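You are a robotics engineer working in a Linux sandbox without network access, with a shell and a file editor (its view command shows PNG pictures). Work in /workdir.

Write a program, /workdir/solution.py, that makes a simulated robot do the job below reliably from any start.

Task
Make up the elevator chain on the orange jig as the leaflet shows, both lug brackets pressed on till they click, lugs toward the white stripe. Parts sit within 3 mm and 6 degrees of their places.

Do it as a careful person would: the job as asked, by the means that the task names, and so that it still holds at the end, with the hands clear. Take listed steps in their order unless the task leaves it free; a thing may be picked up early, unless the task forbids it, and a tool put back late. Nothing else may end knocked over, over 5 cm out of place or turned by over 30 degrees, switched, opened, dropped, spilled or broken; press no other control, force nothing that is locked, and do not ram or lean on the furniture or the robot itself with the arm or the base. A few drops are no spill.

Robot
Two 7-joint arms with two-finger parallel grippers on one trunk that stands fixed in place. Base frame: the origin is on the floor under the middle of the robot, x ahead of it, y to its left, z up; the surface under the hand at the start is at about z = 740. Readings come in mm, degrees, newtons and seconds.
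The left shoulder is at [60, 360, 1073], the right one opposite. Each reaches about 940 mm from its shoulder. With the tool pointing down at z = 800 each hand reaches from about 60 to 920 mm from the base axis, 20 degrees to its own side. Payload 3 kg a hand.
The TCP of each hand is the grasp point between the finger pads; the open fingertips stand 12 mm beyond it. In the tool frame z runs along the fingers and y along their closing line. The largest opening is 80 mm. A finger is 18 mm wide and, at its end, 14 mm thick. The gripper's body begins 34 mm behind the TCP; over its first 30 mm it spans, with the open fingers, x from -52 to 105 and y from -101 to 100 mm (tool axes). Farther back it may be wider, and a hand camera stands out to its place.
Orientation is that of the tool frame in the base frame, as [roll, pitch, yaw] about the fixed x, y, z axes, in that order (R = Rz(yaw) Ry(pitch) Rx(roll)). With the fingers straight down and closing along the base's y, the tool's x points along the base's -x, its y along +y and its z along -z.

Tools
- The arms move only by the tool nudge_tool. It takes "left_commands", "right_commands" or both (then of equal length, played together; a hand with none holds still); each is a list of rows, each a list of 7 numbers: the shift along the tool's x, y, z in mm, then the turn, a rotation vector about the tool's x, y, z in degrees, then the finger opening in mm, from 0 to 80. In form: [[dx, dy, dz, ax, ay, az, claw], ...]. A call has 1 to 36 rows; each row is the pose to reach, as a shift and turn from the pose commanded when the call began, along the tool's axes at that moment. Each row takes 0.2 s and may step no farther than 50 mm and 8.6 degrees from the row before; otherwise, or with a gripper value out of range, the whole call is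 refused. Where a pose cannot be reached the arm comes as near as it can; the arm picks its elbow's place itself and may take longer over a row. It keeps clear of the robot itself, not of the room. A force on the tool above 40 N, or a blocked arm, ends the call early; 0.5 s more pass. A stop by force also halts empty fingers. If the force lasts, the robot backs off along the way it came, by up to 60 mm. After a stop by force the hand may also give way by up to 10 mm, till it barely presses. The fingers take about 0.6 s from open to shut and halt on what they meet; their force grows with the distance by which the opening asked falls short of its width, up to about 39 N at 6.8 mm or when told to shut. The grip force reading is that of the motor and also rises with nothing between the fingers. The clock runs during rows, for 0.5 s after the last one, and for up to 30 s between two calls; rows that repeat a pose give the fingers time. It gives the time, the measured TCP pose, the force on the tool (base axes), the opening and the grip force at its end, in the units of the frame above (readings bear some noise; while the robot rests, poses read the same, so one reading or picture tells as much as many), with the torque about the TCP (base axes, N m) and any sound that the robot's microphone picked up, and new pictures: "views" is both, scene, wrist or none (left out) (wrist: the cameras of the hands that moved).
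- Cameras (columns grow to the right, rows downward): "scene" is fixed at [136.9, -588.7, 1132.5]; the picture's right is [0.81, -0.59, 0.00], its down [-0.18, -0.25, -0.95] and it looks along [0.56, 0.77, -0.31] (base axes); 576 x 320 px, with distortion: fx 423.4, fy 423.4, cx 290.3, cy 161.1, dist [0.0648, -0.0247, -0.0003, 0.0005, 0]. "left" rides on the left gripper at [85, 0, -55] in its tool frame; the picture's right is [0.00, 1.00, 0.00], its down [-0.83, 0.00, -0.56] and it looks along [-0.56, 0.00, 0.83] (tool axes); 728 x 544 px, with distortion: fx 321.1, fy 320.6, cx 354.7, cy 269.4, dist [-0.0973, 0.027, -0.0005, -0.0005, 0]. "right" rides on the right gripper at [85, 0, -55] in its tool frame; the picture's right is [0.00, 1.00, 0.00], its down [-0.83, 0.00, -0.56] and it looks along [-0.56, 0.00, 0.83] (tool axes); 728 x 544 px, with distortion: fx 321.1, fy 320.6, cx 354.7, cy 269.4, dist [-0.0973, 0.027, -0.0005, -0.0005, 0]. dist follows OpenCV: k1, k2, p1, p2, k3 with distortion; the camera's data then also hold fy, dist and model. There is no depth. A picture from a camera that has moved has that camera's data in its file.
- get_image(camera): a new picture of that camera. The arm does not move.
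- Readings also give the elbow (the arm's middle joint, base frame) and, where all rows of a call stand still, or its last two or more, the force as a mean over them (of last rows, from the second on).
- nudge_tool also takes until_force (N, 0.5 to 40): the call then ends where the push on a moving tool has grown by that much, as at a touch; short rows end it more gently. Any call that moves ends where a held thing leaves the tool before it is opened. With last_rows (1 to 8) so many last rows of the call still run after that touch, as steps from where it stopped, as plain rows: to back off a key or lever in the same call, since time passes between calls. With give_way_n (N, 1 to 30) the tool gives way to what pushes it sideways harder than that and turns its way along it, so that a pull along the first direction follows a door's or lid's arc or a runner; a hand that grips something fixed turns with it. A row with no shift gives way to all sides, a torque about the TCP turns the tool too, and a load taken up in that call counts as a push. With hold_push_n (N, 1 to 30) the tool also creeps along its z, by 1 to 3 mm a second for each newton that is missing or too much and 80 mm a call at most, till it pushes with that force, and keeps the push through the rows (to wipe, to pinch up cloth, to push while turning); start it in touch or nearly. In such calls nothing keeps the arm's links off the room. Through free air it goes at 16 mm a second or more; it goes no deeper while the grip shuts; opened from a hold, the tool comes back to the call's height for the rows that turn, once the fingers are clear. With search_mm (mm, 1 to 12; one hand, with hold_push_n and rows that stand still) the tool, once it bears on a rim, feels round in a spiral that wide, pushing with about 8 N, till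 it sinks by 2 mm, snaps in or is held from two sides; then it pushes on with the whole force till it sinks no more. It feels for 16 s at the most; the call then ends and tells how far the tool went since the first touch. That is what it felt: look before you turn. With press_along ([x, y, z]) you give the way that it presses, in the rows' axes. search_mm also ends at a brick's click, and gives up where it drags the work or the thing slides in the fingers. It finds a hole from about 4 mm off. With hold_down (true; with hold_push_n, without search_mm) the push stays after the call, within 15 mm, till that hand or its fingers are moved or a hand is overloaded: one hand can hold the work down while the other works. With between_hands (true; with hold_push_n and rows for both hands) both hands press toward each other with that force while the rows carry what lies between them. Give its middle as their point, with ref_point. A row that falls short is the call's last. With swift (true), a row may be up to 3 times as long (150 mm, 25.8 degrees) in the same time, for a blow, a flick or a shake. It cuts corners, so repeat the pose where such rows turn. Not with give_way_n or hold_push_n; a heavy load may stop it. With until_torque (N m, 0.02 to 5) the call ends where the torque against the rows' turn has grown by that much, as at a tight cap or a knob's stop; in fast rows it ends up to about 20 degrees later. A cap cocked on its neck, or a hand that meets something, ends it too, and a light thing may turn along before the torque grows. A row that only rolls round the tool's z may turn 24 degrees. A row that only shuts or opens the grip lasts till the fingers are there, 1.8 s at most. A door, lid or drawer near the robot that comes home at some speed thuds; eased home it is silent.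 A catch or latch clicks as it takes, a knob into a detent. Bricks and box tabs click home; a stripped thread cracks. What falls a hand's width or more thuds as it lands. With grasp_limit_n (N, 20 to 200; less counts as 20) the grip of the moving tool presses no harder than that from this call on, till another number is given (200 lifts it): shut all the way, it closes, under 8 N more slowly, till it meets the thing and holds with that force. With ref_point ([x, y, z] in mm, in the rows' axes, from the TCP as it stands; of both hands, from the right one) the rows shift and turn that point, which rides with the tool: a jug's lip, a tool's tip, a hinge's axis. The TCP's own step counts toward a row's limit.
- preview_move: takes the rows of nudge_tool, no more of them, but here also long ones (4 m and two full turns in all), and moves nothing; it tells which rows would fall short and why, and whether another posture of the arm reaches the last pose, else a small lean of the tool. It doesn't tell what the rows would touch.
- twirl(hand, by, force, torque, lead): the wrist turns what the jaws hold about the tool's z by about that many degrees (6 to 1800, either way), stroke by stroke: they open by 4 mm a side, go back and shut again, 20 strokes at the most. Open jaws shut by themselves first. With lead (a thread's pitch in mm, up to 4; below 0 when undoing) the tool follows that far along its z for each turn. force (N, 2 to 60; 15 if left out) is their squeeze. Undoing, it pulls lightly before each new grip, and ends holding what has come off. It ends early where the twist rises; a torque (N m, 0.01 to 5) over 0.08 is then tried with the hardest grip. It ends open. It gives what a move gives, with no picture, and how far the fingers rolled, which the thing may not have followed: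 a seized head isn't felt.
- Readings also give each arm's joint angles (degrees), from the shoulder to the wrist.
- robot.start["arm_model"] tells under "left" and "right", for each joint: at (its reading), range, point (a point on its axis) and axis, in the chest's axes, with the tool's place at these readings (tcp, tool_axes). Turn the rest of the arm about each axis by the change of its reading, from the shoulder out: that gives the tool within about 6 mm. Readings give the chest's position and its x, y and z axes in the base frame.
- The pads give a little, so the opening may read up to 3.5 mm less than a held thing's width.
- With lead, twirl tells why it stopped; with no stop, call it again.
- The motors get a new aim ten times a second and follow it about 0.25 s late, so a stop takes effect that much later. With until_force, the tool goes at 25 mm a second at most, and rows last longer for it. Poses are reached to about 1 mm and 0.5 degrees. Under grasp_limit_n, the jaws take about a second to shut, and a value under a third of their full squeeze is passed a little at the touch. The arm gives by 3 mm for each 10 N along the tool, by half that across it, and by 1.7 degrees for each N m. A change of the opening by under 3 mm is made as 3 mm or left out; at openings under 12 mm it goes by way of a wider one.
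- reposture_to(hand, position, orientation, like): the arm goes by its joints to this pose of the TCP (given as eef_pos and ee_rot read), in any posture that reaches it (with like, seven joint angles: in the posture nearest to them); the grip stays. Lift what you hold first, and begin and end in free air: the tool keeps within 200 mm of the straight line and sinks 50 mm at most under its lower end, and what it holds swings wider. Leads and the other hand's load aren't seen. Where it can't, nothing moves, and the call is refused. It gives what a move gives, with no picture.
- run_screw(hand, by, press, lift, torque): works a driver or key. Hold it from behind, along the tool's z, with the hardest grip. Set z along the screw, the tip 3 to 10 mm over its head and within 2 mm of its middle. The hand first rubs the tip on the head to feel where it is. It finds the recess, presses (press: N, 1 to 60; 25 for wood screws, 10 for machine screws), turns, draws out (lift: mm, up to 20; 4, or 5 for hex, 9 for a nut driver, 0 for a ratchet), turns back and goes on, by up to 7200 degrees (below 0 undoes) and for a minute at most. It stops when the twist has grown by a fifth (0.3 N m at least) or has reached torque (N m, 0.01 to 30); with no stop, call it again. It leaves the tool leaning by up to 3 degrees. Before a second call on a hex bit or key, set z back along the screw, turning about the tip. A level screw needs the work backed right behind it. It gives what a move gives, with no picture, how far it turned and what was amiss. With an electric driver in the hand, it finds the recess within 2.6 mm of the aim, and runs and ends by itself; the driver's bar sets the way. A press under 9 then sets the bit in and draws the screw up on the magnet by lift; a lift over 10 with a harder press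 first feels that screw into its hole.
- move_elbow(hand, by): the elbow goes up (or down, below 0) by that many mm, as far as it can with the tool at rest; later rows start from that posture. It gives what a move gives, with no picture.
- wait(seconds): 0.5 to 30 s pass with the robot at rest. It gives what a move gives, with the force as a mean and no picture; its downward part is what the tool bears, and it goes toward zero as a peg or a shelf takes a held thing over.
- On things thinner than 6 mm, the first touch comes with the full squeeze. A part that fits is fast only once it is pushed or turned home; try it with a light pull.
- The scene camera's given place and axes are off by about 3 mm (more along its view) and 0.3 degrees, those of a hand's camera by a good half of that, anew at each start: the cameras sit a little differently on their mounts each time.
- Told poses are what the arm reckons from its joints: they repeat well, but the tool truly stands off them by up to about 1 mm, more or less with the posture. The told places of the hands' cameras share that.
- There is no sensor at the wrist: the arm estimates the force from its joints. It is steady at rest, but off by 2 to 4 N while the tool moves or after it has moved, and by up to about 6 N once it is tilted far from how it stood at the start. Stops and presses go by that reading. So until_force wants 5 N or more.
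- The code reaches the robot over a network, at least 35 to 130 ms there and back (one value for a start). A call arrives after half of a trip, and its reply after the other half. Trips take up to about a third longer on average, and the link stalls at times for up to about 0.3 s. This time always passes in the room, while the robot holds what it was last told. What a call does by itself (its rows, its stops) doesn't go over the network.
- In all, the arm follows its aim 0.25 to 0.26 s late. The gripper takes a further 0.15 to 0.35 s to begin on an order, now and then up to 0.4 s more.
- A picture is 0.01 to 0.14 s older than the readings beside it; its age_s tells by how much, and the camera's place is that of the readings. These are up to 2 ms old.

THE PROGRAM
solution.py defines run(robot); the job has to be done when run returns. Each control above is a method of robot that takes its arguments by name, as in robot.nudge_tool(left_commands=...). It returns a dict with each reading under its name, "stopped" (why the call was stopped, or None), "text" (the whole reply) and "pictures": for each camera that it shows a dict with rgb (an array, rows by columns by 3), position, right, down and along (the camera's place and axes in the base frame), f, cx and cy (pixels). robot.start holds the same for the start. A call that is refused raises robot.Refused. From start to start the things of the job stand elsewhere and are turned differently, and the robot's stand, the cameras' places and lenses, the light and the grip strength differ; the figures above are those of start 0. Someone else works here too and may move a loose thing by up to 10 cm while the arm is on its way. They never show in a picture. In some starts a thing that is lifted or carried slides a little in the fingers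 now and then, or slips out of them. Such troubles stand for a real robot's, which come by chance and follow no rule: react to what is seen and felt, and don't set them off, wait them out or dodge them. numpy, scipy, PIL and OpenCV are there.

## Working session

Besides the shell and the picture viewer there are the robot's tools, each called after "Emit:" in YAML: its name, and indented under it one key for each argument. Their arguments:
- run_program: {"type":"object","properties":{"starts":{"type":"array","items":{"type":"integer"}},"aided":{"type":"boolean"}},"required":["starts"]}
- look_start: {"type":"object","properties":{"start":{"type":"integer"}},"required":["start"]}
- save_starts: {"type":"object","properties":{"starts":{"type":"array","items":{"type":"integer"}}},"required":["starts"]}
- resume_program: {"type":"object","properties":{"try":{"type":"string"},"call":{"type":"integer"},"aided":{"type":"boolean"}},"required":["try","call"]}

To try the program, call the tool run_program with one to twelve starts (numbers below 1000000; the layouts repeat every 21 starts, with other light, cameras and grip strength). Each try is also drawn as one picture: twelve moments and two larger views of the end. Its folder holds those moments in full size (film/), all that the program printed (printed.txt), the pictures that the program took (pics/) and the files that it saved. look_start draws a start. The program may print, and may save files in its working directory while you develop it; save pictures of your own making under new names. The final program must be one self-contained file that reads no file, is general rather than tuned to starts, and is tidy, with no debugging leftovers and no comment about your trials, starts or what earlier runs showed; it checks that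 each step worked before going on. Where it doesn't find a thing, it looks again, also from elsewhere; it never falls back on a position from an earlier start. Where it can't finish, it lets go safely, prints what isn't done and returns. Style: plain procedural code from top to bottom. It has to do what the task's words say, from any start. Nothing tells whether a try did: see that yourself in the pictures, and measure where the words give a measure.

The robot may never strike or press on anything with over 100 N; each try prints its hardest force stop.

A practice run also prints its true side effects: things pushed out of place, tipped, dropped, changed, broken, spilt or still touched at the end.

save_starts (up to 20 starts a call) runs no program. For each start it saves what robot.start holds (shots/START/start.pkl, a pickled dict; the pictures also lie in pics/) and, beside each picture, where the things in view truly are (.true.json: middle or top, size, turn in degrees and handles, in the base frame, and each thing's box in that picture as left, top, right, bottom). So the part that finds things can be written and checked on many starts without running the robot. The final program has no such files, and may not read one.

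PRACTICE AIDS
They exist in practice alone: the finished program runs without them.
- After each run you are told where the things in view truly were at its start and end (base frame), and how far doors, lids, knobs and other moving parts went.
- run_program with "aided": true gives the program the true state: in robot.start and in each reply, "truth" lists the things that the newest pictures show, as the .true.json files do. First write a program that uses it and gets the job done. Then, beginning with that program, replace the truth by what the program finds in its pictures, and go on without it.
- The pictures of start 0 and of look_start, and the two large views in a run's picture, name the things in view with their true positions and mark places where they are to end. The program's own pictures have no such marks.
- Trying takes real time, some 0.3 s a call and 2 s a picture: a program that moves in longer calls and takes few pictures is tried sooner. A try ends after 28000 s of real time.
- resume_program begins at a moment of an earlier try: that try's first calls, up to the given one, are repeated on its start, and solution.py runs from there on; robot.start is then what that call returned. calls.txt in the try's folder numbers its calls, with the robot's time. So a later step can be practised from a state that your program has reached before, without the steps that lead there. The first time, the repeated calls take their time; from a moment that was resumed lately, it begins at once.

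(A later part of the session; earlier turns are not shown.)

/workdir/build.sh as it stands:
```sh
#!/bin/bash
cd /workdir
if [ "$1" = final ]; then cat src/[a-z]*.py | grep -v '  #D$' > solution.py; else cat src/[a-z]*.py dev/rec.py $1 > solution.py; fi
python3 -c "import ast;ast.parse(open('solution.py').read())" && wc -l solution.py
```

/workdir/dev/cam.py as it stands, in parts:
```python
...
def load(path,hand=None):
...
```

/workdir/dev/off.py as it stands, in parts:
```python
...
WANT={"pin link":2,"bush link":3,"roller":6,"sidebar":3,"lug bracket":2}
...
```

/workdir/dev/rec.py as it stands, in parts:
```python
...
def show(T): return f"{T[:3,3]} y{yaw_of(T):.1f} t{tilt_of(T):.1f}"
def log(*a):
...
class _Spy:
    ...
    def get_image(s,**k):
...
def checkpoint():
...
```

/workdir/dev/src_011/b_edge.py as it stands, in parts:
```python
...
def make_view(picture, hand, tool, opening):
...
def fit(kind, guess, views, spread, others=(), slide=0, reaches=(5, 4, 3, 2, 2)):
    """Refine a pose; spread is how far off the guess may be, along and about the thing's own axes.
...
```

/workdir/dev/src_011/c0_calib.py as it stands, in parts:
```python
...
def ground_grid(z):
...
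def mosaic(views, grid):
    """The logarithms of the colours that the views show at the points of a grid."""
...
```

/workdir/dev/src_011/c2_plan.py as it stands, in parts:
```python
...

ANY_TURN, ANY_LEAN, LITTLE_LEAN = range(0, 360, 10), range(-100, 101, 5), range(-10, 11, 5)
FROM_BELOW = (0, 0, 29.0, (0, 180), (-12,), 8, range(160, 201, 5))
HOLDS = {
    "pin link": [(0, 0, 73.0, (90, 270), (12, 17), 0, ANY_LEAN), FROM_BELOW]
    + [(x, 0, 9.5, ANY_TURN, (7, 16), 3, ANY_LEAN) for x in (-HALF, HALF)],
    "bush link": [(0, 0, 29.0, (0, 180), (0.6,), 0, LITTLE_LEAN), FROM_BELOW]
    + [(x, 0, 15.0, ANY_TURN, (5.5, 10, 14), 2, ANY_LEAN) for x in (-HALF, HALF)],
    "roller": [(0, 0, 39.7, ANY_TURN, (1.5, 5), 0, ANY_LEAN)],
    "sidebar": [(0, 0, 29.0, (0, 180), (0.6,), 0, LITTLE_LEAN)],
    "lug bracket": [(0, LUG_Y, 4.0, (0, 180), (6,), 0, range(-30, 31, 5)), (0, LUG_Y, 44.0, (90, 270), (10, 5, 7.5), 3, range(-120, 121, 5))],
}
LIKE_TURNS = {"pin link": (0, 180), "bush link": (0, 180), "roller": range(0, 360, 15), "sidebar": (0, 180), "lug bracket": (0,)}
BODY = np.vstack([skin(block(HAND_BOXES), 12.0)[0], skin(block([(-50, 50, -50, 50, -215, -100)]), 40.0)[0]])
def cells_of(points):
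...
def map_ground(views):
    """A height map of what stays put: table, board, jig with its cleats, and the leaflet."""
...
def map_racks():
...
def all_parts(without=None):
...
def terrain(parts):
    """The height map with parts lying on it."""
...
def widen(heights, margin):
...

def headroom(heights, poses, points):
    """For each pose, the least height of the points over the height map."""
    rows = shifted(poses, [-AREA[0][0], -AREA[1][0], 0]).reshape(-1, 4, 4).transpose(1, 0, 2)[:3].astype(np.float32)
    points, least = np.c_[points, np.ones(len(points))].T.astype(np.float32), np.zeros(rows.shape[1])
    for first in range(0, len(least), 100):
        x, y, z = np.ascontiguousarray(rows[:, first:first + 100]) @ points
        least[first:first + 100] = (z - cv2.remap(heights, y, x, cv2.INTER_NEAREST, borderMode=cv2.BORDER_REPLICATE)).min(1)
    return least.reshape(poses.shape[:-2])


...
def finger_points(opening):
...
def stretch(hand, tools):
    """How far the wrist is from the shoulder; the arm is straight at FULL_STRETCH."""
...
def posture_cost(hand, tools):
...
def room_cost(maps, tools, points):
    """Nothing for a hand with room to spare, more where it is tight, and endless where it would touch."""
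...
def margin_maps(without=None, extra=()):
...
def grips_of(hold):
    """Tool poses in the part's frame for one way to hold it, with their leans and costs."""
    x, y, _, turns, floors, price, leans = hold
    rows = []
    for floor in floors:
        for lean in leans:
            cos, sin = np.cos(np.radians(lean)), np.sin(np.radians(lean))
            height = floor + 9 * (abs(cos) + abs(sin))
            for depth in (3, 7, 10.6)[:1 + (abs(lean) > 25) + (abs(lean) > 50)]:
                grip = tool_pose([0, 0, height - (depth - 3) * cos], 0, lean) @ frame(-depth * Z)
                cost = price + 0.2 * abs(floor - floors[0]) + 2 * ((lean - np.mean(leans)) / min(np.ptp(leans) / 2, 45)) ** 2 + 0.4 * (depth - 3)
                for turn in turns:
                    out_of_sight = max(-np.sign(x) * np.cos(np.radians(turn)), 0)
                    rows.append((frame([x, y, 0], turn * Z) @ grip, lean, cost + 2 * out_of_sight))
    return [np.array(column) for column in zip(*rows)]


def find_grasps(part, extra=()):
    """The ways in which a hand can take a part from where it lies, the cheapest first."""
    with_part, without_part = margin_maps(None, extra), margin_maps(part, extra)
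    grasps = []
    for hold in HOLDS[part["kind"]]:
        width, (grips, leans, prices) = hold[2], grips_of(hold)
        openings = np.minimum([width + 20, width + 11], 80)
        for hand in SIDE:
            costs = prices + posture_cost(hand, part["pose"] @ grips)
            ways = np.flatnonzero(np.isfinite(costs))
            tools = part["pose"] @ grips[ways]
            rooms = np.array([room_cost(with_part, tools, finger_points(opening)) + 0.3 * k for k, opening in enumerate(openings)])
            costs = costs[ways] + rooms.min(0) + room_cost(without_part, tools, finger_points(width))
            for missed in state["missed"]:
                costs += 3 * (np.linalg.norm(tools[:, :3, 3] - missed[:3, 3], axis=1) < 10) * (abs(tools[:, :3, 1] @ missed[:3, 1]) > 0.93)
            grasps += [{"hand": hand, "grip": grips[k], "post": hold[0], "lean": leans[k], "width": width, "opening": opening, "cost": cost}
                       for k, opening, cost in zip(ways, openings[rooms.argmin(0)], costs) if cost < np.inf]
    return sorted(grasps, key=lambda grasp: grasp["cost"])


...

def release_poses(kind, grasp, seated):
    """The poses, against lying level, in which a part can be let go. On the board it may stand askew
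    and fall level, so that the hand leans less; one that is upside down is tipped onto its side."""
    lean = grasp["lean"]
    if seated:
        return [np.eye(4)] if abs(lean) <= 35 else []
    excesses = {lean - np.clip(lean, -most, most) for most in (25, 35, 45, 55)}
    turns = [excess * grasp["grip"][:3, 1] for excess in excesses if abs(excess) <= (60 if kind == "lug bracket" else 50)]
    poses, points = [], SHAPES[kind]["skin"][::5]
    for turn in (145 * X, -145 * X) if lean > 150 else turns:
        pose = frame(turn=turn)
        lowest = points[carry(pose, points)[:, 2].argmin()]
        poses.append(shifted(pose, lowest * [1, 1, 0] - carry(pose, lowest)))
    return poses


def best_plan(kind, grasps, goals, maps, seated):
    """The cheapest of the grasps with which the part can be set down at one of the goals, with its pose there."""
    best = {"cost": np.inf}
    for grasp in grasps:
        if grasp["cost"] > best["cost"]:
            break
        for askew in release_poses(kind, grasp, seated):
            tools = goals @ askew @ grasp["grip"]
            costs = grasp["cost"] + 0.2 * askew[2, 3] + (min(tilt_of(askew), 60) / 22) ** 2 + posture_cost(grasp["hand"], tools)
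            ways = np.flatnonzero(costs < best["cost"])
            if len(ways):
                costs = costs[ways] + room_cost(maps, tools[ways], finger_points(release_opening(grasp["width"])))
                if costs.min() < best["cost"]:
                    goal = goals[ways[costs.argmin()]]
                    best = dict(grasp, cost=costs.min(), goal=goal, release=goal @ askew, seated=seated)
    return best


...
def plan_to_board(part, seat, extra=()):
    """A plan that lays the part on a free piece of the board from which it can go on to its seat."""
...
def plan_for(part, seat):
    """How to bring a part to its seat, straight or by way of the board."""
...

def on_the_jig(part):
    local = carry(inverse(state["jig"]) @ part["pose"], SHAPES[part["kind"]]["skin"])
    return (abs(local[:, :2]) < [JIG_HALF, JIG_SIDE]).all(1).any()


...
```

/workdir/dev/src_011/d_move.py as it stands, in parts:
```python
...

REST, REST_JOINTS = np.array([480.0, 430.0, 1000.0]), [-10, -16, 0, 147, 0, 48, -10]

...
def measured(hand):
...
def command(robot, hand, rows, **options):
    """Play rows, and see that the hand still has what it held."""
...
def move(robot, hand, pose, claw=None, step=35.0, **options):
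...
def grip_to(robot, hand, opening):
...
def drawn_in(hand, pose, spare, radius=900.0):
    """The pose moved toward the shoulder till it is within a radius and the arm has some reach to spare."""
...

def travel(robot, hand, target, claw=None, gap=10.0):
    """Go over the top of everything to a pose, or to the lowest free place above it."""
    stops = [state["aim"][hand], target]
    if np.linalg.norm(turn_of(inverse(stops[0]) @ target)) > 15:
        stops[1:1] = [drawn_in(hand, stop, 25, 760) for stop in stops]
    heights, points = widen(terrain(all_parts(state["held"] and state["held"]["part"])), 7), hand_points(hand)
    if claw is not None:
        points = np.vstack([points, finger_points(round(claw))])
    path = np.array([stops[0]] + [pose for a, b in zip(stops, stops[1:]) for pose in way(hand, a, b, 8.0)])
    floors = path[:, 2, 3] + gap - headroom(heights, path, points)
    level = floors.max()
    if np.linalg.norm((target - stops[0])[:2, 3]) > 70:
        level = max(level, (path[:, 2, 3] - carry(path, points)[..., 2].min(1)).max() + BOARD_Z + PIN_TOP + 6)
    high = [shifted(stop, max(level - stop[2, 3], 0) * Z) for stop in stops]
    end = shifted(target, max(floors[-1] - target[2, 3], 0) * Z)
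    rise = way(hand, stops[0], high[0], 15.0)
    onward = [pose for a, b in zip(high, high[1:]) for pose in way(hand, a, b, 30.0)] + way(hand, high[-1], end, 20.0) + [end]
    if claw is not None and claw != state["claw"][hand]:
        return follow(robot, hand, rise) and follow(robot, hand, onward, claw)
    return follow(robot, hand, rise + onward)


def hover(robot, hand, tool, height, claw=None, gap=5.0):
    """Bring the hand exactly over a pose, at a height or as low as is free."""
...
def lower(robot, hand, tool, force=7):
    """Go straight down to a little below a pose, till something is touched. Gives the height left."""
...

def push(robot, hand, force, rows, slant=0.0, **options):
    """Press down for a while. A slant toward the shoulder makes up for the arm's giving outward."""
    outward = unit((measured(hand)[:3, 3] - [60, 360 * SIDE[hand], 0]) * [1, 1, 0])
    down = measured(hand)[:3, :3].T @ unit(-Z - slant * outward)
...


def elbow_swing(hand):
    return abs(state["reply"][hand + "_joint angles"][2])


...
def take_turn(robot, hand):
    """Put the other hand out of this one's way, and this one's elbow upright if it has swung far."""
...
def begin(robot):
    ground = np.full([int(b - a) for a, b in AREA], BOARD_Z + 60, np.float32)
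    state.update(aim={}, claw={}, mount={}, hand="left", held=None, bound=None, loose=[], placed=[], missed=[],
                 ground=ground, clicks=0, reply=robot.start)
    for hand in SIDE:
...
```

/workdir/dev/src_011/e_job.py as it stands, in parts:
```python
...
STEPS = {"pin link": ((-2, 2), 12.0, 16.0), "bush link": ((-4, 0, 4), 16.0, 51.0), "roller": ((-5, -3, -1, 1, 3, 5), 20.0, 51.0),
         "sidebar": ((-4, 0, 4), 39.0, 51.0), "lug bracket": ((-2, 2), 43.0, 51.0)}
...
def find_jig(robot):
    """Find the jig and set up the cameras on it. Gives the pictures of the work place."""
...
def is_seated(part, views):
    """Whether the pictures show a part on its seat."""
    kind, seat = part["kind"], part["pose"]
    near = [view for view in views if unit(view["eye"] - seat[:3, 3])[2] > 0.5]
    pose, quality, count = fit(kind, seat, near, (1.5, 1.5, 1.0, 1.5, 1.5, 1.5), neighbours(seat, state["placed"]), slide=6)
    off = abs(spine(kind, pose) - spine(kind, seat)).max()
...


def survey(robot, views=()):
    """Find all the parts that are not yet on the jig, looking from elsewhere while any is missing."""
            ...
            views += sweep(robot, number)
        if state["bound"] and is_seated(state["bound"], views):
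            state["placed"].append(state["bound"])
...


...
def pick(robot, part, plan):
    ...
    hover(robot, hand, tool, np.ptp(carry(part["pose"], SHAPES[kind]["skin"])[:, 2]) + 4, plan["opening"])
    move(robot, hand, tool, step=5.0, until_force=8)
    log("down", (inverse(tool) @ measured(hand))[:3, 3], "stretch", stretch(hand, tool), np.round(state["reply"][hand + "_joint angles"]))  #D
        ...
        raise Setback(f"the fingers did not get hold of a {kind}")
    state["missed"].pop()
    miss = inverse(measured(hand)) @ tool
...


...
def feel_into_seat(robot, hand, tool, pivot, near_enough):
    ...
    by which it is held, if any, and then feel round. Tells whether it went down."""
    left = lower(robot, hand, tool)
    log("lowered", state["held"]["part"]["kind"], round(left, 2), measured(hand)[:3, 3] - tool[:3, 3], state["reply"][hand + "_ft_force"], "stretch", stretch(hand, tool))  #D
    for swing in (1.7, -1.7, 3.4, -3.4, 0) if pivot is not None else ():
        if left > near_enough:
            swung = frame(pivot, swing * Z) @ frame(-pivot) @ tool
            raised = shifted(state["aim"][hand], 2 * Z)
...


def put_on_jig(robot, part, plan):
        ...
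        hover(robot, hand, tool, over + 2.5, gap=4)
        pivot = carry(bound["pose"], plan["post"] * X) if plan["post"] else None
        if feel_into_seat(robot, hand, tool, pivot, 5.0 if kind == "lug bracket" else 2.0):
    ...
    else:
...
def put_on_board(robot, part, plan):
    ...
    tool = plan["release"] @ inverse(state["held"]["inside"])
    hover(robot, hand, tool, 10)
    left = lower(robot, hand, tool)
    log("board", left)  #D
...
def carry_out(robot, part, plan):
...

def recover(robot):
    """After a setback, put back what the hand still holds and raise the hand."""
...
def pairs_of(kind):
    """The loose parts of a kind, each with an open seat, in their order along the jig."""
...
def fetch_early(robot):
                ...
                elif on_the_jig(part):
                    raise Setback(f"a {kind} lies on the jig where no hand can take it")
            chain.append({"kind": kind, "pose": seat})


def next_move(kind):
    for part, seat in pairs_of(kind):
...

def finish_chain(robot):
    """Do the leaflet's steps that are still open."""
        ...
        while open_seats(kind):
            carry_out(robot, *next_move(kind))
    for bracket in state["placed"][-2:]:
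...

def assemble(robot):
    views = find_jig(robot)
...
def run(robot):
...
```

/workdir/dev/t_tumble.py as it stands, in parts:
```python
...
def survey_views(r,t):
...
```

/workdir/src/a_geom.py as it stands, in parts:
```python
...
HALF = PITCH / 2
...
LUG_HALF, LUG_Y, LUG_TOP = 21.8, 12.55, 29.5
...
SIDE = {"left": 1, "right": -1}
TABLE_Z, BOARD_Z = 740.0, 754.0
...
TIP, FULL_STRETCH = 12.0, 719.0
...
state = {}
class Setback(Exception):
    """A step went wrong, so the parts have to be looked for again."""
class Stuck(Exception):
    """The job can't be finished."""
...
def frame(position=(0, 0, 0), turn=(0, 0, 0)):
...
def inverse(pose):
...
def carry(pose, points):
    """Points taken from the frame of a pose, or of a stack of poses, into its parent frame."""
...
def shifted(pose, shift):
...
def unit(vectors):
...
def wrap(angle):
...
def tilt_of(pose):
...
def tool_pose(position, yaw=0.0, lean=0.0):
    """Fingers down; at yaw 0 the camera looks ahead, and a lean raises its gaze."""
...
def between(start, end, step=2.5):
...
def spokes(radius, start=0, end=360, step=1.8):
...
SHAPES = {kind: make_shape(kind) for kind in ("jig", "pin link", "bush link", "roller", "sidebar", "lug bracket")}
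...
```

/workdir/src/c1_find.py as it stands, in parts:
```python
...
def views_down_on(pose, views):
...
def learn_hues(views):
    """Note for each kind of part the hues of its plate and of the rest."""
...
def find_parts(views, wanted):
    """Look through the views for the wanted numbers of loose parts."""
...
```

```bash
cd /workdir; cat dev/exp2.py; cat runs/012_start8/log.txt | cut -c1-330 | head -40; grep -E " (push|pressed|left) " runs/011_start34/log.txt runs/011_start36/log.txt runs/011_start29/log.txt | cut -c1-200 | head -40
```

```text
def run(robot):
    begin(robot); h='left'
    park(robot,'right')
    tool=tool_pose([715,10,754+12],-90)
    travel(robot,h,shifted(tool,60*Z),0)
    def P(tag): print(tag,measured(h)[:3,3],state['reply'][h+'_ft_force'],[l for l in state['reply']['text'].split('\n') if not l.startswith(('left_','right_','chest','clock')) and 'allow' not in l])
    for f,slant,o in ((30,.3,{}),(30,0,{}),(8,0,{})):
        move(robot,h,shifted(tool,10*Z)); move(robot,h,shifted(tool,10*Z)); P('above'); lower(robot,h,tool); P('lowered')
        push(robot,h,f,18,slant=slant,**o); P('pushed')
        note(robot.wait(seconds=1)); P('waited')
        command(robot,h,[[0,0,0,0,0,0,0]]); P('zero')
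        command(robot,h,[[0,0,-10,0,0,0,0],[0,0,-20,0,0,0,0]]); P('up20')
16 push 30 {} [715.1  10.  765.9] [-1.79, 0.93, 28.82]
23 stop left touch [ 0.5 -0.7 -1.5] [-1.3, 0.7, -0.7]
27 push 30 {} [714.5  10.4 765.9] [-16.1, 9.13, 27.55]
38 push 8 {} [715.2  10.1 765.9] [-3.64, 3.76, 7.7]
runs/011_start34/log.txt:23 reposture left [  3. -16. -12. 147.  -4.  49.  -6.]
runs/011_start34/log.txt:111 reposture left [ 15. -17. -24. 147.  -9.  49.  -2.]
runs/011_start34/log.txt:145 PLAN pin link [843.3  374.07 754.  ] y2.9 t0.0 -> [770.11 104.18 766.03] t0 left 0 73.0 80.0 3.0 True
runs/011_start34/log.txt:182 PLAN pin link [853.58 267.1  754.  ] y42.3 t0.0 -> [770.12 -22.82 766.03] t0 left 15 73.0 80.0 2.43 True
runs/011_start34/log.txt:205 stop left touch [-0.46  0.01 -1.75] [1.4, 0.5, -0.2]
runs/011_start34/log.txt:208 PLAN bush link [635.89 407.23 749.36] y0.1 t37.7 -> [770.1  167.68 770.04] t0 left -10 15.0 35.0 3.11 True
runs/011_start34/log.txt:240 PLAN bush link [703.53 310.77 754.  ] y90.1 t0.0 -> [770.11  40.68 770.03] t0 left 0 29.0 49.0 0.97 True
runs/011_start34/log.txt:303 PLAN roller [549.82 290.67 747.96] y0.3 t22.6 -> [770.1  199.43 774.04] t0 left -10 39.7 59.7 0.38 True
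runs/011_start34/log.txt:332 stop left touch [-0.13 -0.52 -1.67] [2.1, -0.2, 0.0]
runs/011_start34/log.txt:335 PLAN roller [619.47 215.44 754.  ] y1.4 t0.0 -> [770.11 135.93 774.03] t0 left 0 39.7 59.7 0.0 True
runs/011_start34/log.txt:363 stop left touch [ 0.19  0.62 -1.89] [-0.2, 0.0, -1.1]
runs/011_start34/log.txt:366 PLAN roller [554.12 153.27 748.9 ] y1.0 t26.4 -> [770.11  72.43 774.03] t0 left -10 39.7 59.7 0.51 True
runs/011_start34/log.txt:392 stop left touch [ 0.29 -0.08 -1.86] [1.3, 0.1, 0.0]
runs/011_start34/log.txt:396 PLAN roller [548.44  19.49 747.58] y0.3 t21.4 -> [770.12   8.93 774.03] t0 left 10 39.7 59.7 0.36 True
runs/011_start34/log.txt:450 PLAN roller [650.2    9.76 763.9 ] y123.0 t33.2 -> [770.12   8.93 774.03] t0 left 10 39.7 59.7 0.82 True
runs/011_start34/log.txt:555 push 8 {'search_mm': 3} [767.4 -55.8 788.3] [0.65, -0.51, 5.21]
runs/011_start34/log.txt:556 left 0.19
runs/011_start34/log.txt:589 PLAN sidebar [689.84 -99.3  766.  ] y90.0 t0.0 -> [770.1  167.68 793.04] t0 left 5 29.0 49.0 0.91 True
runs/011_start34/log.txt:648 PLAN sidebar [620.12   0.67 754.02] y90.0 t0.0 -> [770.11  40.68 793.03] t0 left 0 29.0 49.0 0.76 True
runs/011_start34/log.txt:729 PLAN lug bracket [620.12   0.67 754.02] y-90.0 t0.0 -> [770.11 104.18 797.03] t0 left 0 4.0 24.0 0.09 True
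runs/011_start34/log.txt:758 stop left touch [-0.12 -0.02 -3.08] [0.2, 1.2, 1.4]
runs/011_start34/log.txt:762 push 30 {} [782.5 104.3 815.5] [4.95, -0.41, 25.33]
runs/011_start34/log.txt:762 left 0.18 clicks 1
runs/011_start34/log.txt:798 push 8 {'search_mm': 3} [781.6 -24.3 818.7] [-3.02, -3.31, 4.22]
runs/011_start34/log.txt:799 left 1.8
runs/011_start34/log.txt:803 push 30 {} [781.4 -25.  817.1] [-1.2, 0.08, 27.33]
runs/011_start34/log.txt:803 left 0.2 clicks 1
runs/011_start34/log.txt:821 stop left touch [ 0.53 -0.22 -2.27] [1.3, 0.1, -0.3]
runs/011_start34/log.txt:826 push 30 {} [766.3 115.7 813.3] [2.15, -0.79, 27.16]
runs/011_start34/log.txt:826 pressed -11 0.77 0.27 clicks 1
runs/011_start34/log.txt:882 push 30 {} [767.5 115.6 813.5] [1.38, 1.9, 28.4]
runs/011_start34/log.txt:882 pressed -11 0.57 0.47 clicks 1
runs/011_start34/log.txt:934 stop left touch [-0.17 -0.51 -2.37] [1.1, 0.0, 0.2]
runs/011_start34/log.txt:938 push 30 {} [767.  115.1 813.8] [3.28, -0.81, 27.06]
runs/011_start34/log.txt:938 pressed -11 0.87 0.77 clicks 1
runs/011_start34/log.txt:990 stop left touch [-0.67 -0.11 -2.07] [1.2, -0.1, 0.4]
runs/011_start34/log.txt:994 push 30 {} [767.5 115.5 813.5] [5.05, -0.69, 26.67]
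runs/011_start34/log.txt:994 pressed -11 0.57 0.47 clicks 1
runs/011_start34/log.txt:1051 push 30 {} [767.4 115.8 813.5] [1.32, -0.32, 28.37]
runs/011_start34/log.txt:1051 pressed -11 0.57 0.47 clicks 1
```

```bash
cd /workdir; cat runs/012_start8/printed.txt | cut -c1-420 | head -40; cat runs/011_start34/log.txt | sed -n '/^756/,/^830/p' | cut -c1-220 | head -60
```

```text
above [715.    9.8 775.9] [-0.5, 0.2, -1.4] []
lowered [715.2  10.  765.9] [-0.6, 0.7, 0.4] []
pushed [715.1  10.  765.9] [-2.0, 1.0, 32.3] []
waited [715.1  10.  765.9] [-2.1, 0.8, 32.3] []
zero [715.1  10.  765.9] [-2.1, 1.0, 32.4] []
up20 [710.6  12.7 765.9] [2.6, -1.9, 2.0] []
above [715.    9.3 775.6] [-0.2, 1.2, -2.0] []
lowered [714.3  10.5 766. ] [-1.3, 0.7, -0.7] ["stopped in row 3 (left hand): the force on the tool changed by as much as was asked; the commanded pose now lies on the row's line, as far along as the tool got"]
pushed [714.5  10.4 765.9] [-17.2, 9.5, 29.8] []
waited [714.5  10.4 765.9] [-16.9, 9.6, 29.5] []
zero [714.5  10.4 765.9] [-17.0, 9.5, 29.7] []
up20 [714.4   9.8 768. ] [-0.5, -0.8, -1.7] []
above [715.   10.5 775.4] [0.8, -0.2, -0.9] []
lowered [715.1  10.1 766. ] [-1.3, 2.3, 3.0] []
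pushed [715.2  10.1 765.9] [-3.5, 3.7, 7.7] []
waited [715.2  10.1 765.9] [-4.3, 4.2, 9.3] []
zero [715.2  10.1 765.9] [-4.4, 4.3, 9.6] []
up20 [715.    9.8 780.8] [1.1, 0.3, -0.7] []
```

```bash
cd /workdir; export OMP_NUM_THREADS=1; (python3 dev/t_regrasp.py 1 > /tmp/a.txt 2>&1 & python3 dev/t_regrasp.py 2 > /tmp/b.txt 2>&1; wait); cat /tmp/a.txt /tmp/b.txt; grep -h -E "PLAN.* t[0-9]+ (left|right).*False" runs/011_*/log.txt | awk '{print}' | cut -c1-170 | grep -v " t0 " | head -30
```

```text
[array([630.27,  39.79]), array([620.29,  69.8 ]), array([630.3 ,  89.79]), array([620.32, 119.8 ]), array([640.33, 139.79])]
bush link 180 y184 w29 lean180 wl0 rel145 c22 2s | y342 w29 lean180 wl0 rel145 c22 2s | y52 w29 lean180 wl0 rel145 c22 2s
lug bracket 137 y152 w44 lean95 wl42 rel60 c30 1s | y298 w44 lean-105 wl32 rel50 c31 1s | y147 w44 lean90 wl47 rel55 c28 1s
lug bracket -90 y10 w44 lean-90 wl0 rel35 c22 1s | y271 w44 lean-90 wl0 rel35 c22 1s | y194 w44 lean-90 wl0 rel35 c22 1s
[array([630.27,  39.79]), array([620.29,  69.8 ]), array([630.3 ,  89.79]), array([620.32, 119.8 ]), array([640.33, 139.79])]
bush link 180 y94 w29 lean180 wl0 rel145 c22 2s | y107 w29 lean180 wl0 rel145 c22 2s | y293 w29 lean180 wl0 rel145 c22 2s
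lug bracket 137 y262 w44 lean95 wl42 rel60 c30 1s | y68 w44 lean105 wl32 rel60 c35 1s | y20 w44 lean90 wl47 rel55 c30 1s
lug bracket -90 y237 w44 lean-90 wl0 rel35 c22 1s | y202 w44 lean-90 wl0 rel35 c22 1s | y54 w44 lean-90 wl0 rel35 c22 1s
340 PLAN bush link [881.29  30.14 751.26] y69.1 t23.9 -> [600.27 159.81 753.92] t20 left -65 15.0 35.0 19.7 False
308 PLAN roller [880.11 119.84 750.98] y-0.3 t33.9 -> [600.08 -50.48 753.99] t15 left -60 39.7 50.7 11.14 False
191 PLAN pin link [712.25 158.25 769.17] y81.2 t105.8 -> [630.14  89.57 753.98] t25 right 60 73.0 80.0 14.39 False
697 PLAN roller [882.29 106.57 749.86] y-0.3 t31.9 -> [600.15 109.59 753.98] t10 left -65 39.7 59.7 11.69 False
```

```bash
cd /workdir; export OMP_NUM_THREADS=1; python3 - <<'EOF'
def sub(p,old,new):
    s=open(p).read(); assert s.count(old)==1,(p,old,s.count(old)); open(p,'w').write(s.replace(old,new))
def block(p,a,b,new):
    s=open(p).read(); i=s.index(a); j=s.index(b,i) if b else len(s); open(p,'w').write(s[:i]+new+s[j:])
p='src/c2_plan.py'
block(p,'ANY_TURN, ANY_LEAN','LIKE_TURNS','''ANY_TURN, ANY_LEAN, LITTLE_LEAN = range(0, 360, 10), range(-100, 101, 5), range(-10, 11, 5)
HOLDS = {
    "pin link": [(0, 0, 73.0, (90, 270), (12, 17), 0, ANY_LEAN)] + [(x, 0, 9.5, ANY_TURN, (7, 16), 3, ANY_LEAN) for x in (-HALF, HALF)],
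    "bush link": [(0, 0, 29.0, (0, 180), (0.6,), 0, LITTLE_LEAN)] + [(x, 0, 15.0, ANY_TURN, (5.5, 10, 14), 2, ANY_LEAN) for x in (-HALF, HALF)],
    "roller": [(0, 0, 39.7, ANY_TURN, (1.5, 5), 0, ANY_LEAN)],
    "sidebar": [(0, 0, 29.0, (0, 180), (0.8,), 0, LITTLE_LEAN)],
    "lug bracket": [(0, LUG_Y, 4.0, (0, 180), (6,), 0, range(-30, 31, 5)), (0, LUG_Y, 44.0, (90, 270), (10, 5, 7.5), 3, range(-120, 121, 5))],
}
# Holds across the plate, anywhere along it, that only serve to bring a fallen part back to the board.
SPARE_HOLDS = [(x, 0, 29.0, (0, 180), floors, 10 + abs(x) / 8, leans) for x in (0, -18, 18, -28, 28, -37, 37)
               for floors, leans in (((-4, -12), range(-170, 181, 10)), ((0.6,), range(-15, 16, 5)))]
''')
sub(p,"2 * ((lean - np.mean(leans)) / min(np.ptp(leans) / 2, 45)) ** 2 + 0.4","2 * min(abs(lean) / min(max(leans), 45), 2) ** 2 + 0.4")
sub(p,'''    for hold in HOLDS[part["kind"]]:
''','''    for hold in HOLDS[part["kind"]] + SPARE_HOLDS * (part["kind"] != "roller"):
''')
sub(p,'''costs += 3 * (np''','''costs += 4 * (np''')
sub(p,'''{"hand": hand, "grip": grips[k], "post": hold[0], "lean": leans[k], "width": width, "opening": opening, "cost": cost}
''','''{"hand": hand, "hold": hold, "grip": grips[k], "lean": leans[k], "width": width, "opening": opening, "cost": cost}
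''')
block(p,'def release_poses','def best_plan','''def release_poses(kind, grasp, seated):
    """The poses, against lying level, in which a part can be let go. On the board it may stand askew
    and fall level, so that the hand leans less; one that is upside down is tipped onto its side."""
    lean, axis = grasp["lean"], grasp["grip"][:3, 1]
    if seated:
        return [np.eye(4)] if abs(lean) <= 35 and grasp["hold"] not in SPARE_HOLDS else []
    excesses = {lean - np.clip(lean, -most, most) for most in (25, 35, 45, 55)}
    poses = [frame(turn=excess * axis) for excess in excesses if abs(excess) <= (60 if kind == "lug bracket" else 50)]
    if not poses:
        poses = [frame(turn=roll * X) @ frame(turn=(lean - np.clip(wrap(lean - 180), -35, 35)) * axis) for roll in (-38, 38)]
    points = SHAPES[kind]["skin"][::5]
    lowest = [points[carry(pose, points)[:, 2].argmin()] for pose in poses]
    return [shifted(pose, point * [1, 1, 0] - carry(pose, point)) for pose, point in zip(poses, lowest)]


''')
sub(p,"(min(tilt_of(askew), 60) / 22) ** 2","(min(tilt_of(askew), 90) / 22) ** 2")
sub(p,'''def headroom(''','''def clearances(without):
    """How far each ground cell is from anything but the bare board."""
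    return cv2.distanceTransform((abs(terrain(all_parts(without)) - BOARD_Z) < 2).astype(np.uint8), cv2.DIST_L2, 3)


def headroom(''')
sub(p,'''def on_the_jig(part):''','''def plan_slide(part):
    """For a part that no hand can take: the hand, the pose of its shut fingers on top of the part,
    and the shift that slides the part toward bare board."""
    shape, maps, free = SHAPES[part["kind"]], margin_maps(part), clearances(part)
    points, tips = shape["skin"][::10], finger_points(0)
    spots = carry(part["pose"], shape["middle"] + np.outer([0] if part["kind"] == "roller" else [0, -12, 12, -24, 24, -36, 36], X))
    tools = np.array([tool_pose(spot, turn, lean) @ frame(-TIP * Z) for spot in spots for turn in range(0, 360, 15) for lean in (0, -20, 20, -40, 40)])
    tools[:, 2, 3] -= headroom(terrain(all_parts()), tools, tips)
    costs = {hand: posture_cost(hand, tools) + np.linalg.norm(tools[:, :2, 3] - spots[0, :2], axis=1) / 20 for hand in SIDE}
    hand, heights = min(SIDE, key=lambda hand: costs[hand].min()), terrain(all_parts(part))
    best, level = (np.inf, None, None), min(headroom(heights, part["pose"], points), 0)
    for shift in np.vstack([length * spokes(1, step=0.26) for length in (25, 40, 55, 70)]):
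        steps = np.array([frame(k * shift) for k in np.linspace(0, 1, 9)])
        cost = 2 * max(level - headroom(heights, steps @ part["pose"], points).min(), 0) + np.linalg.norm(shift) / 15
        cost += np.mean(np.maximum(30 - free[cells_of(carry(part["pose"], points) + shift)], 0))
        if cost < best[0]:
            totals = cost + costs[hand] + sum(room_cost(maps, shifted(step @ tools, -2 * Z), tips) for step in steps[::2]) / 3
            best = min(best, (totals.min(), tools[totals.argmin()], shift), key=lambda plan: plan[0])
    return hand, best[1], best[2]


def on_the_jig(part):''')

p='src/d_move.py'
sub(p,'''def travel(robot''','''def over_bare_board(hand, stops):
    """Of a way and the ways round by the front of the jig, the one that takes a load over the least clutter."""
    free, jig = clearances(state["held"]["part"]), state["jig"]
    routes, ends = [stops], (stops[0], stops[-1])
    for lane in range(-70, -171, -20):
        corners = [drawn_in(hand, shifted(end, (lane - carry(inverse(jig), end[:3, 3])[1]) * jig[:3, 1]), 25, 760) for end in ends]
        routes.append([ends[0], *corners, ends[1]])
    spots = [np.vstack([between(a[:3, 3], b[:3, 3], 4.0) for a, b in zip(route, route[1:])]) for route in routes]
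    return routes[np.argmin([np.sum(0.1 + np.exp(-free[cells_of(some)] / 25)) for some in spots])]


def travel(robot''')
sub(p,'''    stops = [state["aim"][hand], target]
''','''    stops = [state["aim"][hand], target]
    far = np.linalg.norm((target - stops[0])[:2, 3]) > 70
''')
sub(p,'''    heights, points = widen(terrain(all_parts(state["held"] and''','''    if far and state["held"]:
        stops = over_bare_board(hand, stops)
    heights, points = widen(terrain(all_parts(state["held"] and''')
sub(p,'''    if np.linalg.norm((target - stops[0])[:2, 3]) > 70:
        level''','''    if far:
        level''')
block(p,'def push(','def elbow_swing','''def push(robot, hand, force, rows, slant=0.0, slide=(0, 0, 0), **options):
    """Press down for a while, perhaps sliding along, then ease off. A slant toward the shoulder
    makes up for the arm's giving outward. Gives the height of the hand under the load."""
    axes, rest = measured(hand)[:3, :3], [0, 0, 0, state["claw"][hand]]
    down = (-Z - slant * unit((measured(hand)[:3, 3] - [60, 360 * SIDE[hand], 0]) * [1, 1, 0])) @ axes
    steps = np.outer(np.maximum(np.linspace(-0.25, 1, rows), 0), slide @ axes)
    reply = command(robot, hand, [step + rest for step in steps.tolist()], hold_push_n=force, press_along=unit(down).tolist(), **options)
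    log("push", force, options, measured(hand)[:3, 3], reply[hand + "_ft_force"], reply["stopped"])  #D
    if not reply["stopped"]:
        command(robot, hand, [(-GIVE * max(reply[hand + "_ft_force"][2] - 3, 0) * down).tolist() + rest])
        log("eased", measured(hand)[:3, 3], state["reply"][hand + "_ft_force"])  #D
    return reply[hand + "_eef_pos"][2]


''')
sub(p,'''REST, REST_JOINTS =''','''GIVE = 0.6  # mm by which the hand stays behind its aim for each newton that it presses down
REST, REST_JOINTS =''')
sub(p,'''missed=[],
                 ground=ground, clicks=0''','''missed=[],
                 mishaps=[], hues={}, ground=ground, clicks=0''')

p='src/e_job.py'
sub(p,'''    near = [view for view in views if unit(view["eye"] - seat[:3, 3])[2] > 0.5]
    pose, quality, count = fit(kind, seat, near,''','''    pose, quality, count = fit(kind, seat, views,''')
sub(p,'''is_seated(state["bound"], views):''','''is_seated(state["bound"], views_down_on(state["bound"]["pose"], views)):''')
block(p,'''    move(robot, hand, tool, step=5.0, until_force=8)''','''    state["missed"].pop()''','''    aim = tool
    for _ in range(3):
        move(robot, hand, aim, step=5.0, until_force=8)
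        log("down", (inverse(tool) @ measured(hand))[:3, 3], "stretch", stretch(hand, tool), np.round(state["reply"][hand + "_joint angles"]))  #D
        if np.linalg.norm((measured(hand) - aim)[:3, 3]) > 2.5:
            raise Setback(f"the fingers did not get round a {kind}")
        shut, width = grip_to(robot, hand, 0), state["reply"][hand + "_opening"]
        log("grip", shut, width, state["reply"][hand + "_finger_force"], state["reply"][hand + "_ft_force"])  #D
        too_low, too_high = not shut or width > plan["width"] + 2.5, width < max(plan["width"] - 4.0, 2.0)
        if not too_low and not too_high:
            break
        grip_to(robot, hand, plan["opening"])
        aim = shifted(aim, 1.3 * Z if too_low else -1.3 * Z)
    else:
        raise Setback(f"the fingers did not get hold of a {kind}")
''')
sub(p,'''pivot = carry(bound["pose"], plan["post"] * X) if plan["post"] else None''','''pivot = carry(bound["pose"], plan["hold"][0] * X) if plan["hold"][0] else None''')
sub(p,'''    hover(robot, hand, tool, 10)
''','''    hover(robot, hand, tool, 15)
''')
sub(p,'''def recover(robot):''','''def slide_clear(robot, part):
    """With a fingertip on top of a part that no hand can take, slide it toward bare board."""
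    hand, tool, shift = plan_slide(part)
    log("SLIDE", part["kind"], show(part["pose"]), hand, tool is not None and show(tool), shift)  #D
    if tool is not None:
        take_turn(robot, hand)
        hover(robot, hand, tool, 10, 0)
        lower(robot, hand, shifted(tool, -4 * Z), force=5)
        push(robot, hand, 8, 24, slant=0.3, slide=shift)
    raise Setback(f"a {part['kind']} lies where no hand can take it")


def recover(robot):''')
sub(p,'''            left = lower(robot, hand, tool)
            if left < 5:
                push(robot, hand, force, 18, slant=0.3)
            heights.append(measured(hand)[2, 3] - tool[2, 3])
''','''            left = lower(robot, hand, tool)
            heights.append(push(robot, hand, force, 18, slant=0.3) - tool[2, 3] if left < 5 else left)
''')
sub(p,'''                    raise Setback(f"a {kind} lies on the jig where no hand can take it")
''','''                    slide_clear(robot, part)
''')
block(p,'def next_move','def finish_chain','''def place_next(robot, kind):
    """Bring a part of a kind to its seat, or a step nearer to it."""
    pairs = pairs_of(kind)
    if not pairs:
        raise Setback(f"a {kind} was not found")
    for part, seat in pairs:
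        plan = plan_for(part, seat)
        if plan["cost"] < np.inf:
            return carry_out(robot, part, plan)
        log("no plan", kind, show(part["pose"]))  #D
    slide_clear(robot, pairs[len(state["mishaps"]) % len(pairs)][0])


''')
sub(p,"carry_out(robot, *next_move(kind))","place_next(robot, kind)")
block(p,'def assemble','def run(','''def take_stock(robot):
    """The first look at the work place."""
    views = find_jig(robot)
    state["first look"] = mosaic(views[:9], ground_grid(BOARD_Z + 8))
    map_ground(views)
    survey(robot, views)
    map_racks()
    learn_hues(views)
    checkpoint()  #D


def assemble(robot):
    take_stock(robot)
    progress = []
    while True:
        try:
            return finish_chain(robot)
        except Setback as trouble:
            log("SETBACK", trouble, measured(state["hand"])[:3, 3])  #D
            state["mishaps"].append(measured(state["hand"])[:3, 3])
            recover(robot)
            progress.append(len(state["placed"]))
            if progress.count(progress[-1]) > 8:
                raise Stuck(trouble)
            survey(robot)


''')
EOF
cat > dev/t_stray.py <<'EOF'
__name__='x'
exec(open('/workdir/dev/t_tumble.py').read())
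def tx(pl): return f"{pl['hand']} x{pl['hold'][0]} w{pl['width']} lean{pl['lean']} seated{pl['seated']} rel{tilt_of(pl['release']):.0f} c{pl['cost']:.1f}" if pl['cost']<np.inf else 'NONE'
for a in sys.argv[1:]:
    r,t=a.split('@'); f=f'/tmp/stray_{a}.pk'
    if not os.path.exists(f):
        V,T,ks=survey_views(r,int(t)); wanted={k:n-sum(p['kind']==k for p in state['placed']) for k,n in WANT.items()}
        state['loose']=find_parts(V,{k:n for k,n in wanted.items() if n}); pickle.dump({k:state[k] for k in ('loose','placed','jig','ground')},open(f,'wb'))
    state.update(pickle.load(open(f,'rb')))
    for k in STEPS:
        for part,seat in pairs_of(k):
            if tilt_of(part['pose'])>42 or on_the_jig(part) or (k=='sidebar' and abs(part['pose'][2,3]-766)>1):
                t0=time.time(); pl=plan_to_board(part,seat); t1=time.time(); h,tool,shift=plan_slide(part)
                print(a,k,show(part['pose']),tx(pl),f'{t1-t0:.0f}s','| slide',h,tool is not None and show(tool),shift,f'{time.time()-t1:.0f}s',flush=True)
EOF
(python3 dev/t_stray.py 009_start1@331 009_start1@609 009_start4@234 011_start23@1158 > /tmp/a.txt 2>&1 &  python3 dev/t_stray.py 011_start21@765 011_start22@483 011_start28@971 011_start30@446 > /tmp/b.txt 2>&1; wait); cat /tmp/a.txt /tmp/b.txt
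```

```text
009_start1@331 bush link [734.24 -65.62 780.53] yaw 89.9 tilt 149.7 NONE 1s | slide right [727.51 -65.57 799.22] yaw 180.0 tilt 180.0 [-39.66   5.22   0.  ] 2s
009_start1@609 bush link [731.75 -66.46 774.96] yaw 90.3 tilt 125.2 NONE 1s | slide right [720.84 -66.48 798.  ] yaw 180.0 tilt 180.0 [-39.66   5.22   0.  ] 2s
009_start4@234 bush link [841.8  220.69 769.26] yaw 107.1 tilt 107.3 left x-31.75 w15.0 lean-80 seatedFalse rel25 c20.1 4s | slide left [825.64 215.92 791.92] yaw 15.0 tilt 160.0 [  3.26 -24.79   0.  ] 1s
011_start23@1158 sidebar [713.96  38.81 754.  ] yaw 92.5 tilt 0.0 NONE 1s | slide left [713.96  38.81 770.  ] yaw 180.0 tilt 180.0 [-24.79   3.26   0.  ] 1s
011_start21@765 sidebar [777.12 -60.26 796.34] yaw 89.8 tilt 7.1 right x0 w29.0 lean10 seatedFalse rel0 c4.9 1s | slide right [777.33 -60.12 814.41] yaw -90.0 tilt 180.0 [64.67 26.79  0.  ] 2s
011_start22@483 bush link [ 702.88 -186.51  781.37] yaw 98.3 tilt 151.1 NONE 1s | slide right [ 709.27 -185.61  800.45] yaw 180.0 tilt 180.0 [ 3.26 24.79  0.  ] 1s
011_start28@971 sidebar [ 687.67 -183.41  760.62] yaw 88.2 tilt 14.4 NONE 1s | slide right [ 687.22 -183.19  780.19] yaw 180.0 tilt 180.0 [15.22 19.83  0.  ] 0s
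011_start30@446 bush link [ 728.93 -155.76  780.49] yaw 98.9 tilt 150.4 NONE 1s | slide right [ 722.43 -156.8   799.69] yaw 180.0 tilt 180.0 [-9.14 69.4   0.  ] 1s
```

```bash
cd /workdir; python3 - <<'EOF'
p='src/c2_plan.py'; s=open(p).read()
s=s.replace('''.min(), 0) + np.linalg.norm(shift) / 15
''','''.min(), 0) + (np.linalg.norm(shift) + shift @ state["jig"][:3, 1] / 2) / 15
''')
open(p,'w').write(s)
EOF
cat > dev/resume.py <<'EOF'

# ---- dev: go on from a moment of an earlier try
import glob as _g
def _loadv(f):
    d=pickle.load(open(f,'rb')); lens=dict(d['lens']); lens['rgb']=cv2.imdecode(np.frombuffer(d['png'],np.uint8),1)
    return make_view(lens,d['hand'],d['tool'],d['opening'])
def take_stock(robot):
    t=robot.start['clock']; r=min([l.split() for l in open('/workdir/dev/resume.txt')],key=lambda w:abs(float(w[1])-t))[0]; r='/workdir/runs/'+r
    c=pickle.load(open(r+'/c00.pkl','rb')); g=np.load(r+'/ground.npz')
    state.update(jig=c['jig'],mount=c['mount'],loose=c['loose'],ground=g['g']); state['first look']=g['f']
    learn_hues([_loadv(f'{r}/v{i:03d}.pkl') for i in range(9)])
    L=[l.split() for l in open(r+'/log.txt')]
    k=[int(w[2]) for w in L if w[1]=='view' and int(w[0])<=t+.5][-1]; d=pickle.load(open(f'{r}/v{k:03d}.pkl','rb'))
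    state.update(placed=d['placed'],loose=d['loose'],bound=d['bound'])
    state['mishaps']=[np.array(l.split('[')[-1].strip()[:-1].split(),float) for l in open(r+'/log.txt') if 'SETBACK' in l and int(l.split()[0])<t]
    for h in SIDE: state['claw'][h]=robot.start[h+'_opening']
    log('resumed',r,k); survey(robot); checkpoint()
    state['n0']=len(state['placed'])
_carry_out=carry_out
def carry_out(robot,part,plan):
    _carry_out(robot,part,plan)
    if len(state['placed'])>=state['n0']+MORE: raise Stuck('enough practice')
_begin=begin
def begin(robot):
    if 'left' not in robot.start['pictures'] or 'right' not in robot.start['pictures']:
        robot.start['pictures']={h:robot.get_image(camera=h)['pictures'][h] for h in SIDE}
    _begin(robot)
MORE=1
EOF
printf '011_start22 483\n011_start23 1158\n011_start28 971\n011_start21 765\n' > dev/resume.txt
./build.sh dev/resume.py; head -3 runs/011_start22/calls.txt; for a in 22:483 23:1158 28:971 21:765; do grep -E "\b${a#*:}\.[0-9]|\b$((${a#*:}-1))\.[0-9]" runs/011_start${a%:*}/calls.txt | cut -c1-120; done
```

```text
1642 solution.py
1 1.9 s nudge_tool
2 6.4 s nudge_tool
3 6.4 s get_image
236 483.0 s nudge_tool
237 483.0 s get_image
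500 1157.6 s nudge_tool
501 1158.0 s get_image
497 970.9 s nudge_tool
498 970.9 s get_image
425 764.7 s nudge_tool
426 764.8 s get_image
```

Emit:
resume_program:
  try: "011_start22"
  call: 237
  aided: true

```text
start 22: the program ran to its end; ended at 1024 s after 210 calls; force stops 0; side effects: none; picture: runs/013_start22/film.png
truly, at the start (base frame, mm): pin link middle [576.0, 269.0, 773.0], turned 43.0 degrees; pin link middle [763.0, 210.0, 773.0], turned -90.0 degrees; bush link middle [883.0, 31.0, 765.0], turned -115.0 degrees; inner sidebar middle [704.0, -330.0, 768.0], turned -90.0 degrees; bush link middle [706.0, 299.0, 768.0], turned 5.0 degrees; inner sidebar middle [648.0, -330.0, 768.0], turned -90.0 degrees; bush link middle [568.0, 42.0, 768.0], turned -93.0 degrees; inner sidebar middle [690.0, -200.0, 768.0], turned -90.0 degrees; chain roller middle [858.0, 238.0, 763.0], turned 139.0 degrees; chain roller middle [545.0, -143.0, 756.0], turned 115.0 degrees; chain roller middle [634.0, 69.0, 763.0], turned -105.0 degrees; chain roller middle [849.0, -113.0, 763.0], turned -32.0 degrees; chain roller middle [620.0, -165.0, 763.0], turned -90.0 degrees; chain roller middle [569.0, -247.0, 763.0], turned -177.0 degrees; lug bracket middle [825.0, -330.0, 781.0], turned -90.0 degrees; lug bracket middle [763.0, -330.0, 781.0], turned -90.0 degrees
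truly, at the end (base frame, mm): pin link middle [771.0, 3.0, 785.0], turned 90.0 degrees; pin link middle [771.0, -124.0, 785.0], turned 90.0 degrees; bush link middle [771.0, -61.0, 784.0], turned 90.0 degrees; inner sidebar middle [704.0, -330.0, 768.0], turned -90.0 degrees; bush link middle [771.0, 67.0, 784.0], turned -90.0 degrees; inner sidebar middle [648.0, -330.0, 768.0], turned -90.0 degrees; bush link middle [771.0, -187.0, 784.0], turned -90.0 degrees; inner sidebar middle [689.0, -201.0, 768.0], turned -87.0 degrees; chain roller middle [858.0, 238.0, 763.0], turned 139.0 degrees; chain roller middle [545.0, -143.0, 756.0], turned 115.0 degrees; chain roller middle [637.0, 69.0, 763.0], turned -106.0 degrees; chain roller middle [849.0, -113.0, 763.0], turned -32.0 degrees; chain roller middle [620.0, -165.0, 763.0], turned -90.0 degrees; chain roller middle [569.0, -247.0, 763.0], turned -177.0 degrees; lug bracket middle [825.0, -330.0, 781.0], turned -90.0 degrees; lug bracket middle [763.0, -330.0, 781.0], turned -90.0 degrees
Not done: enough practice. Parts not yet on the jig: {'pin link': 0, 'bush link': 0, 'roller': 6, 'sidebar': 3, 'lug bracket': 2}
```

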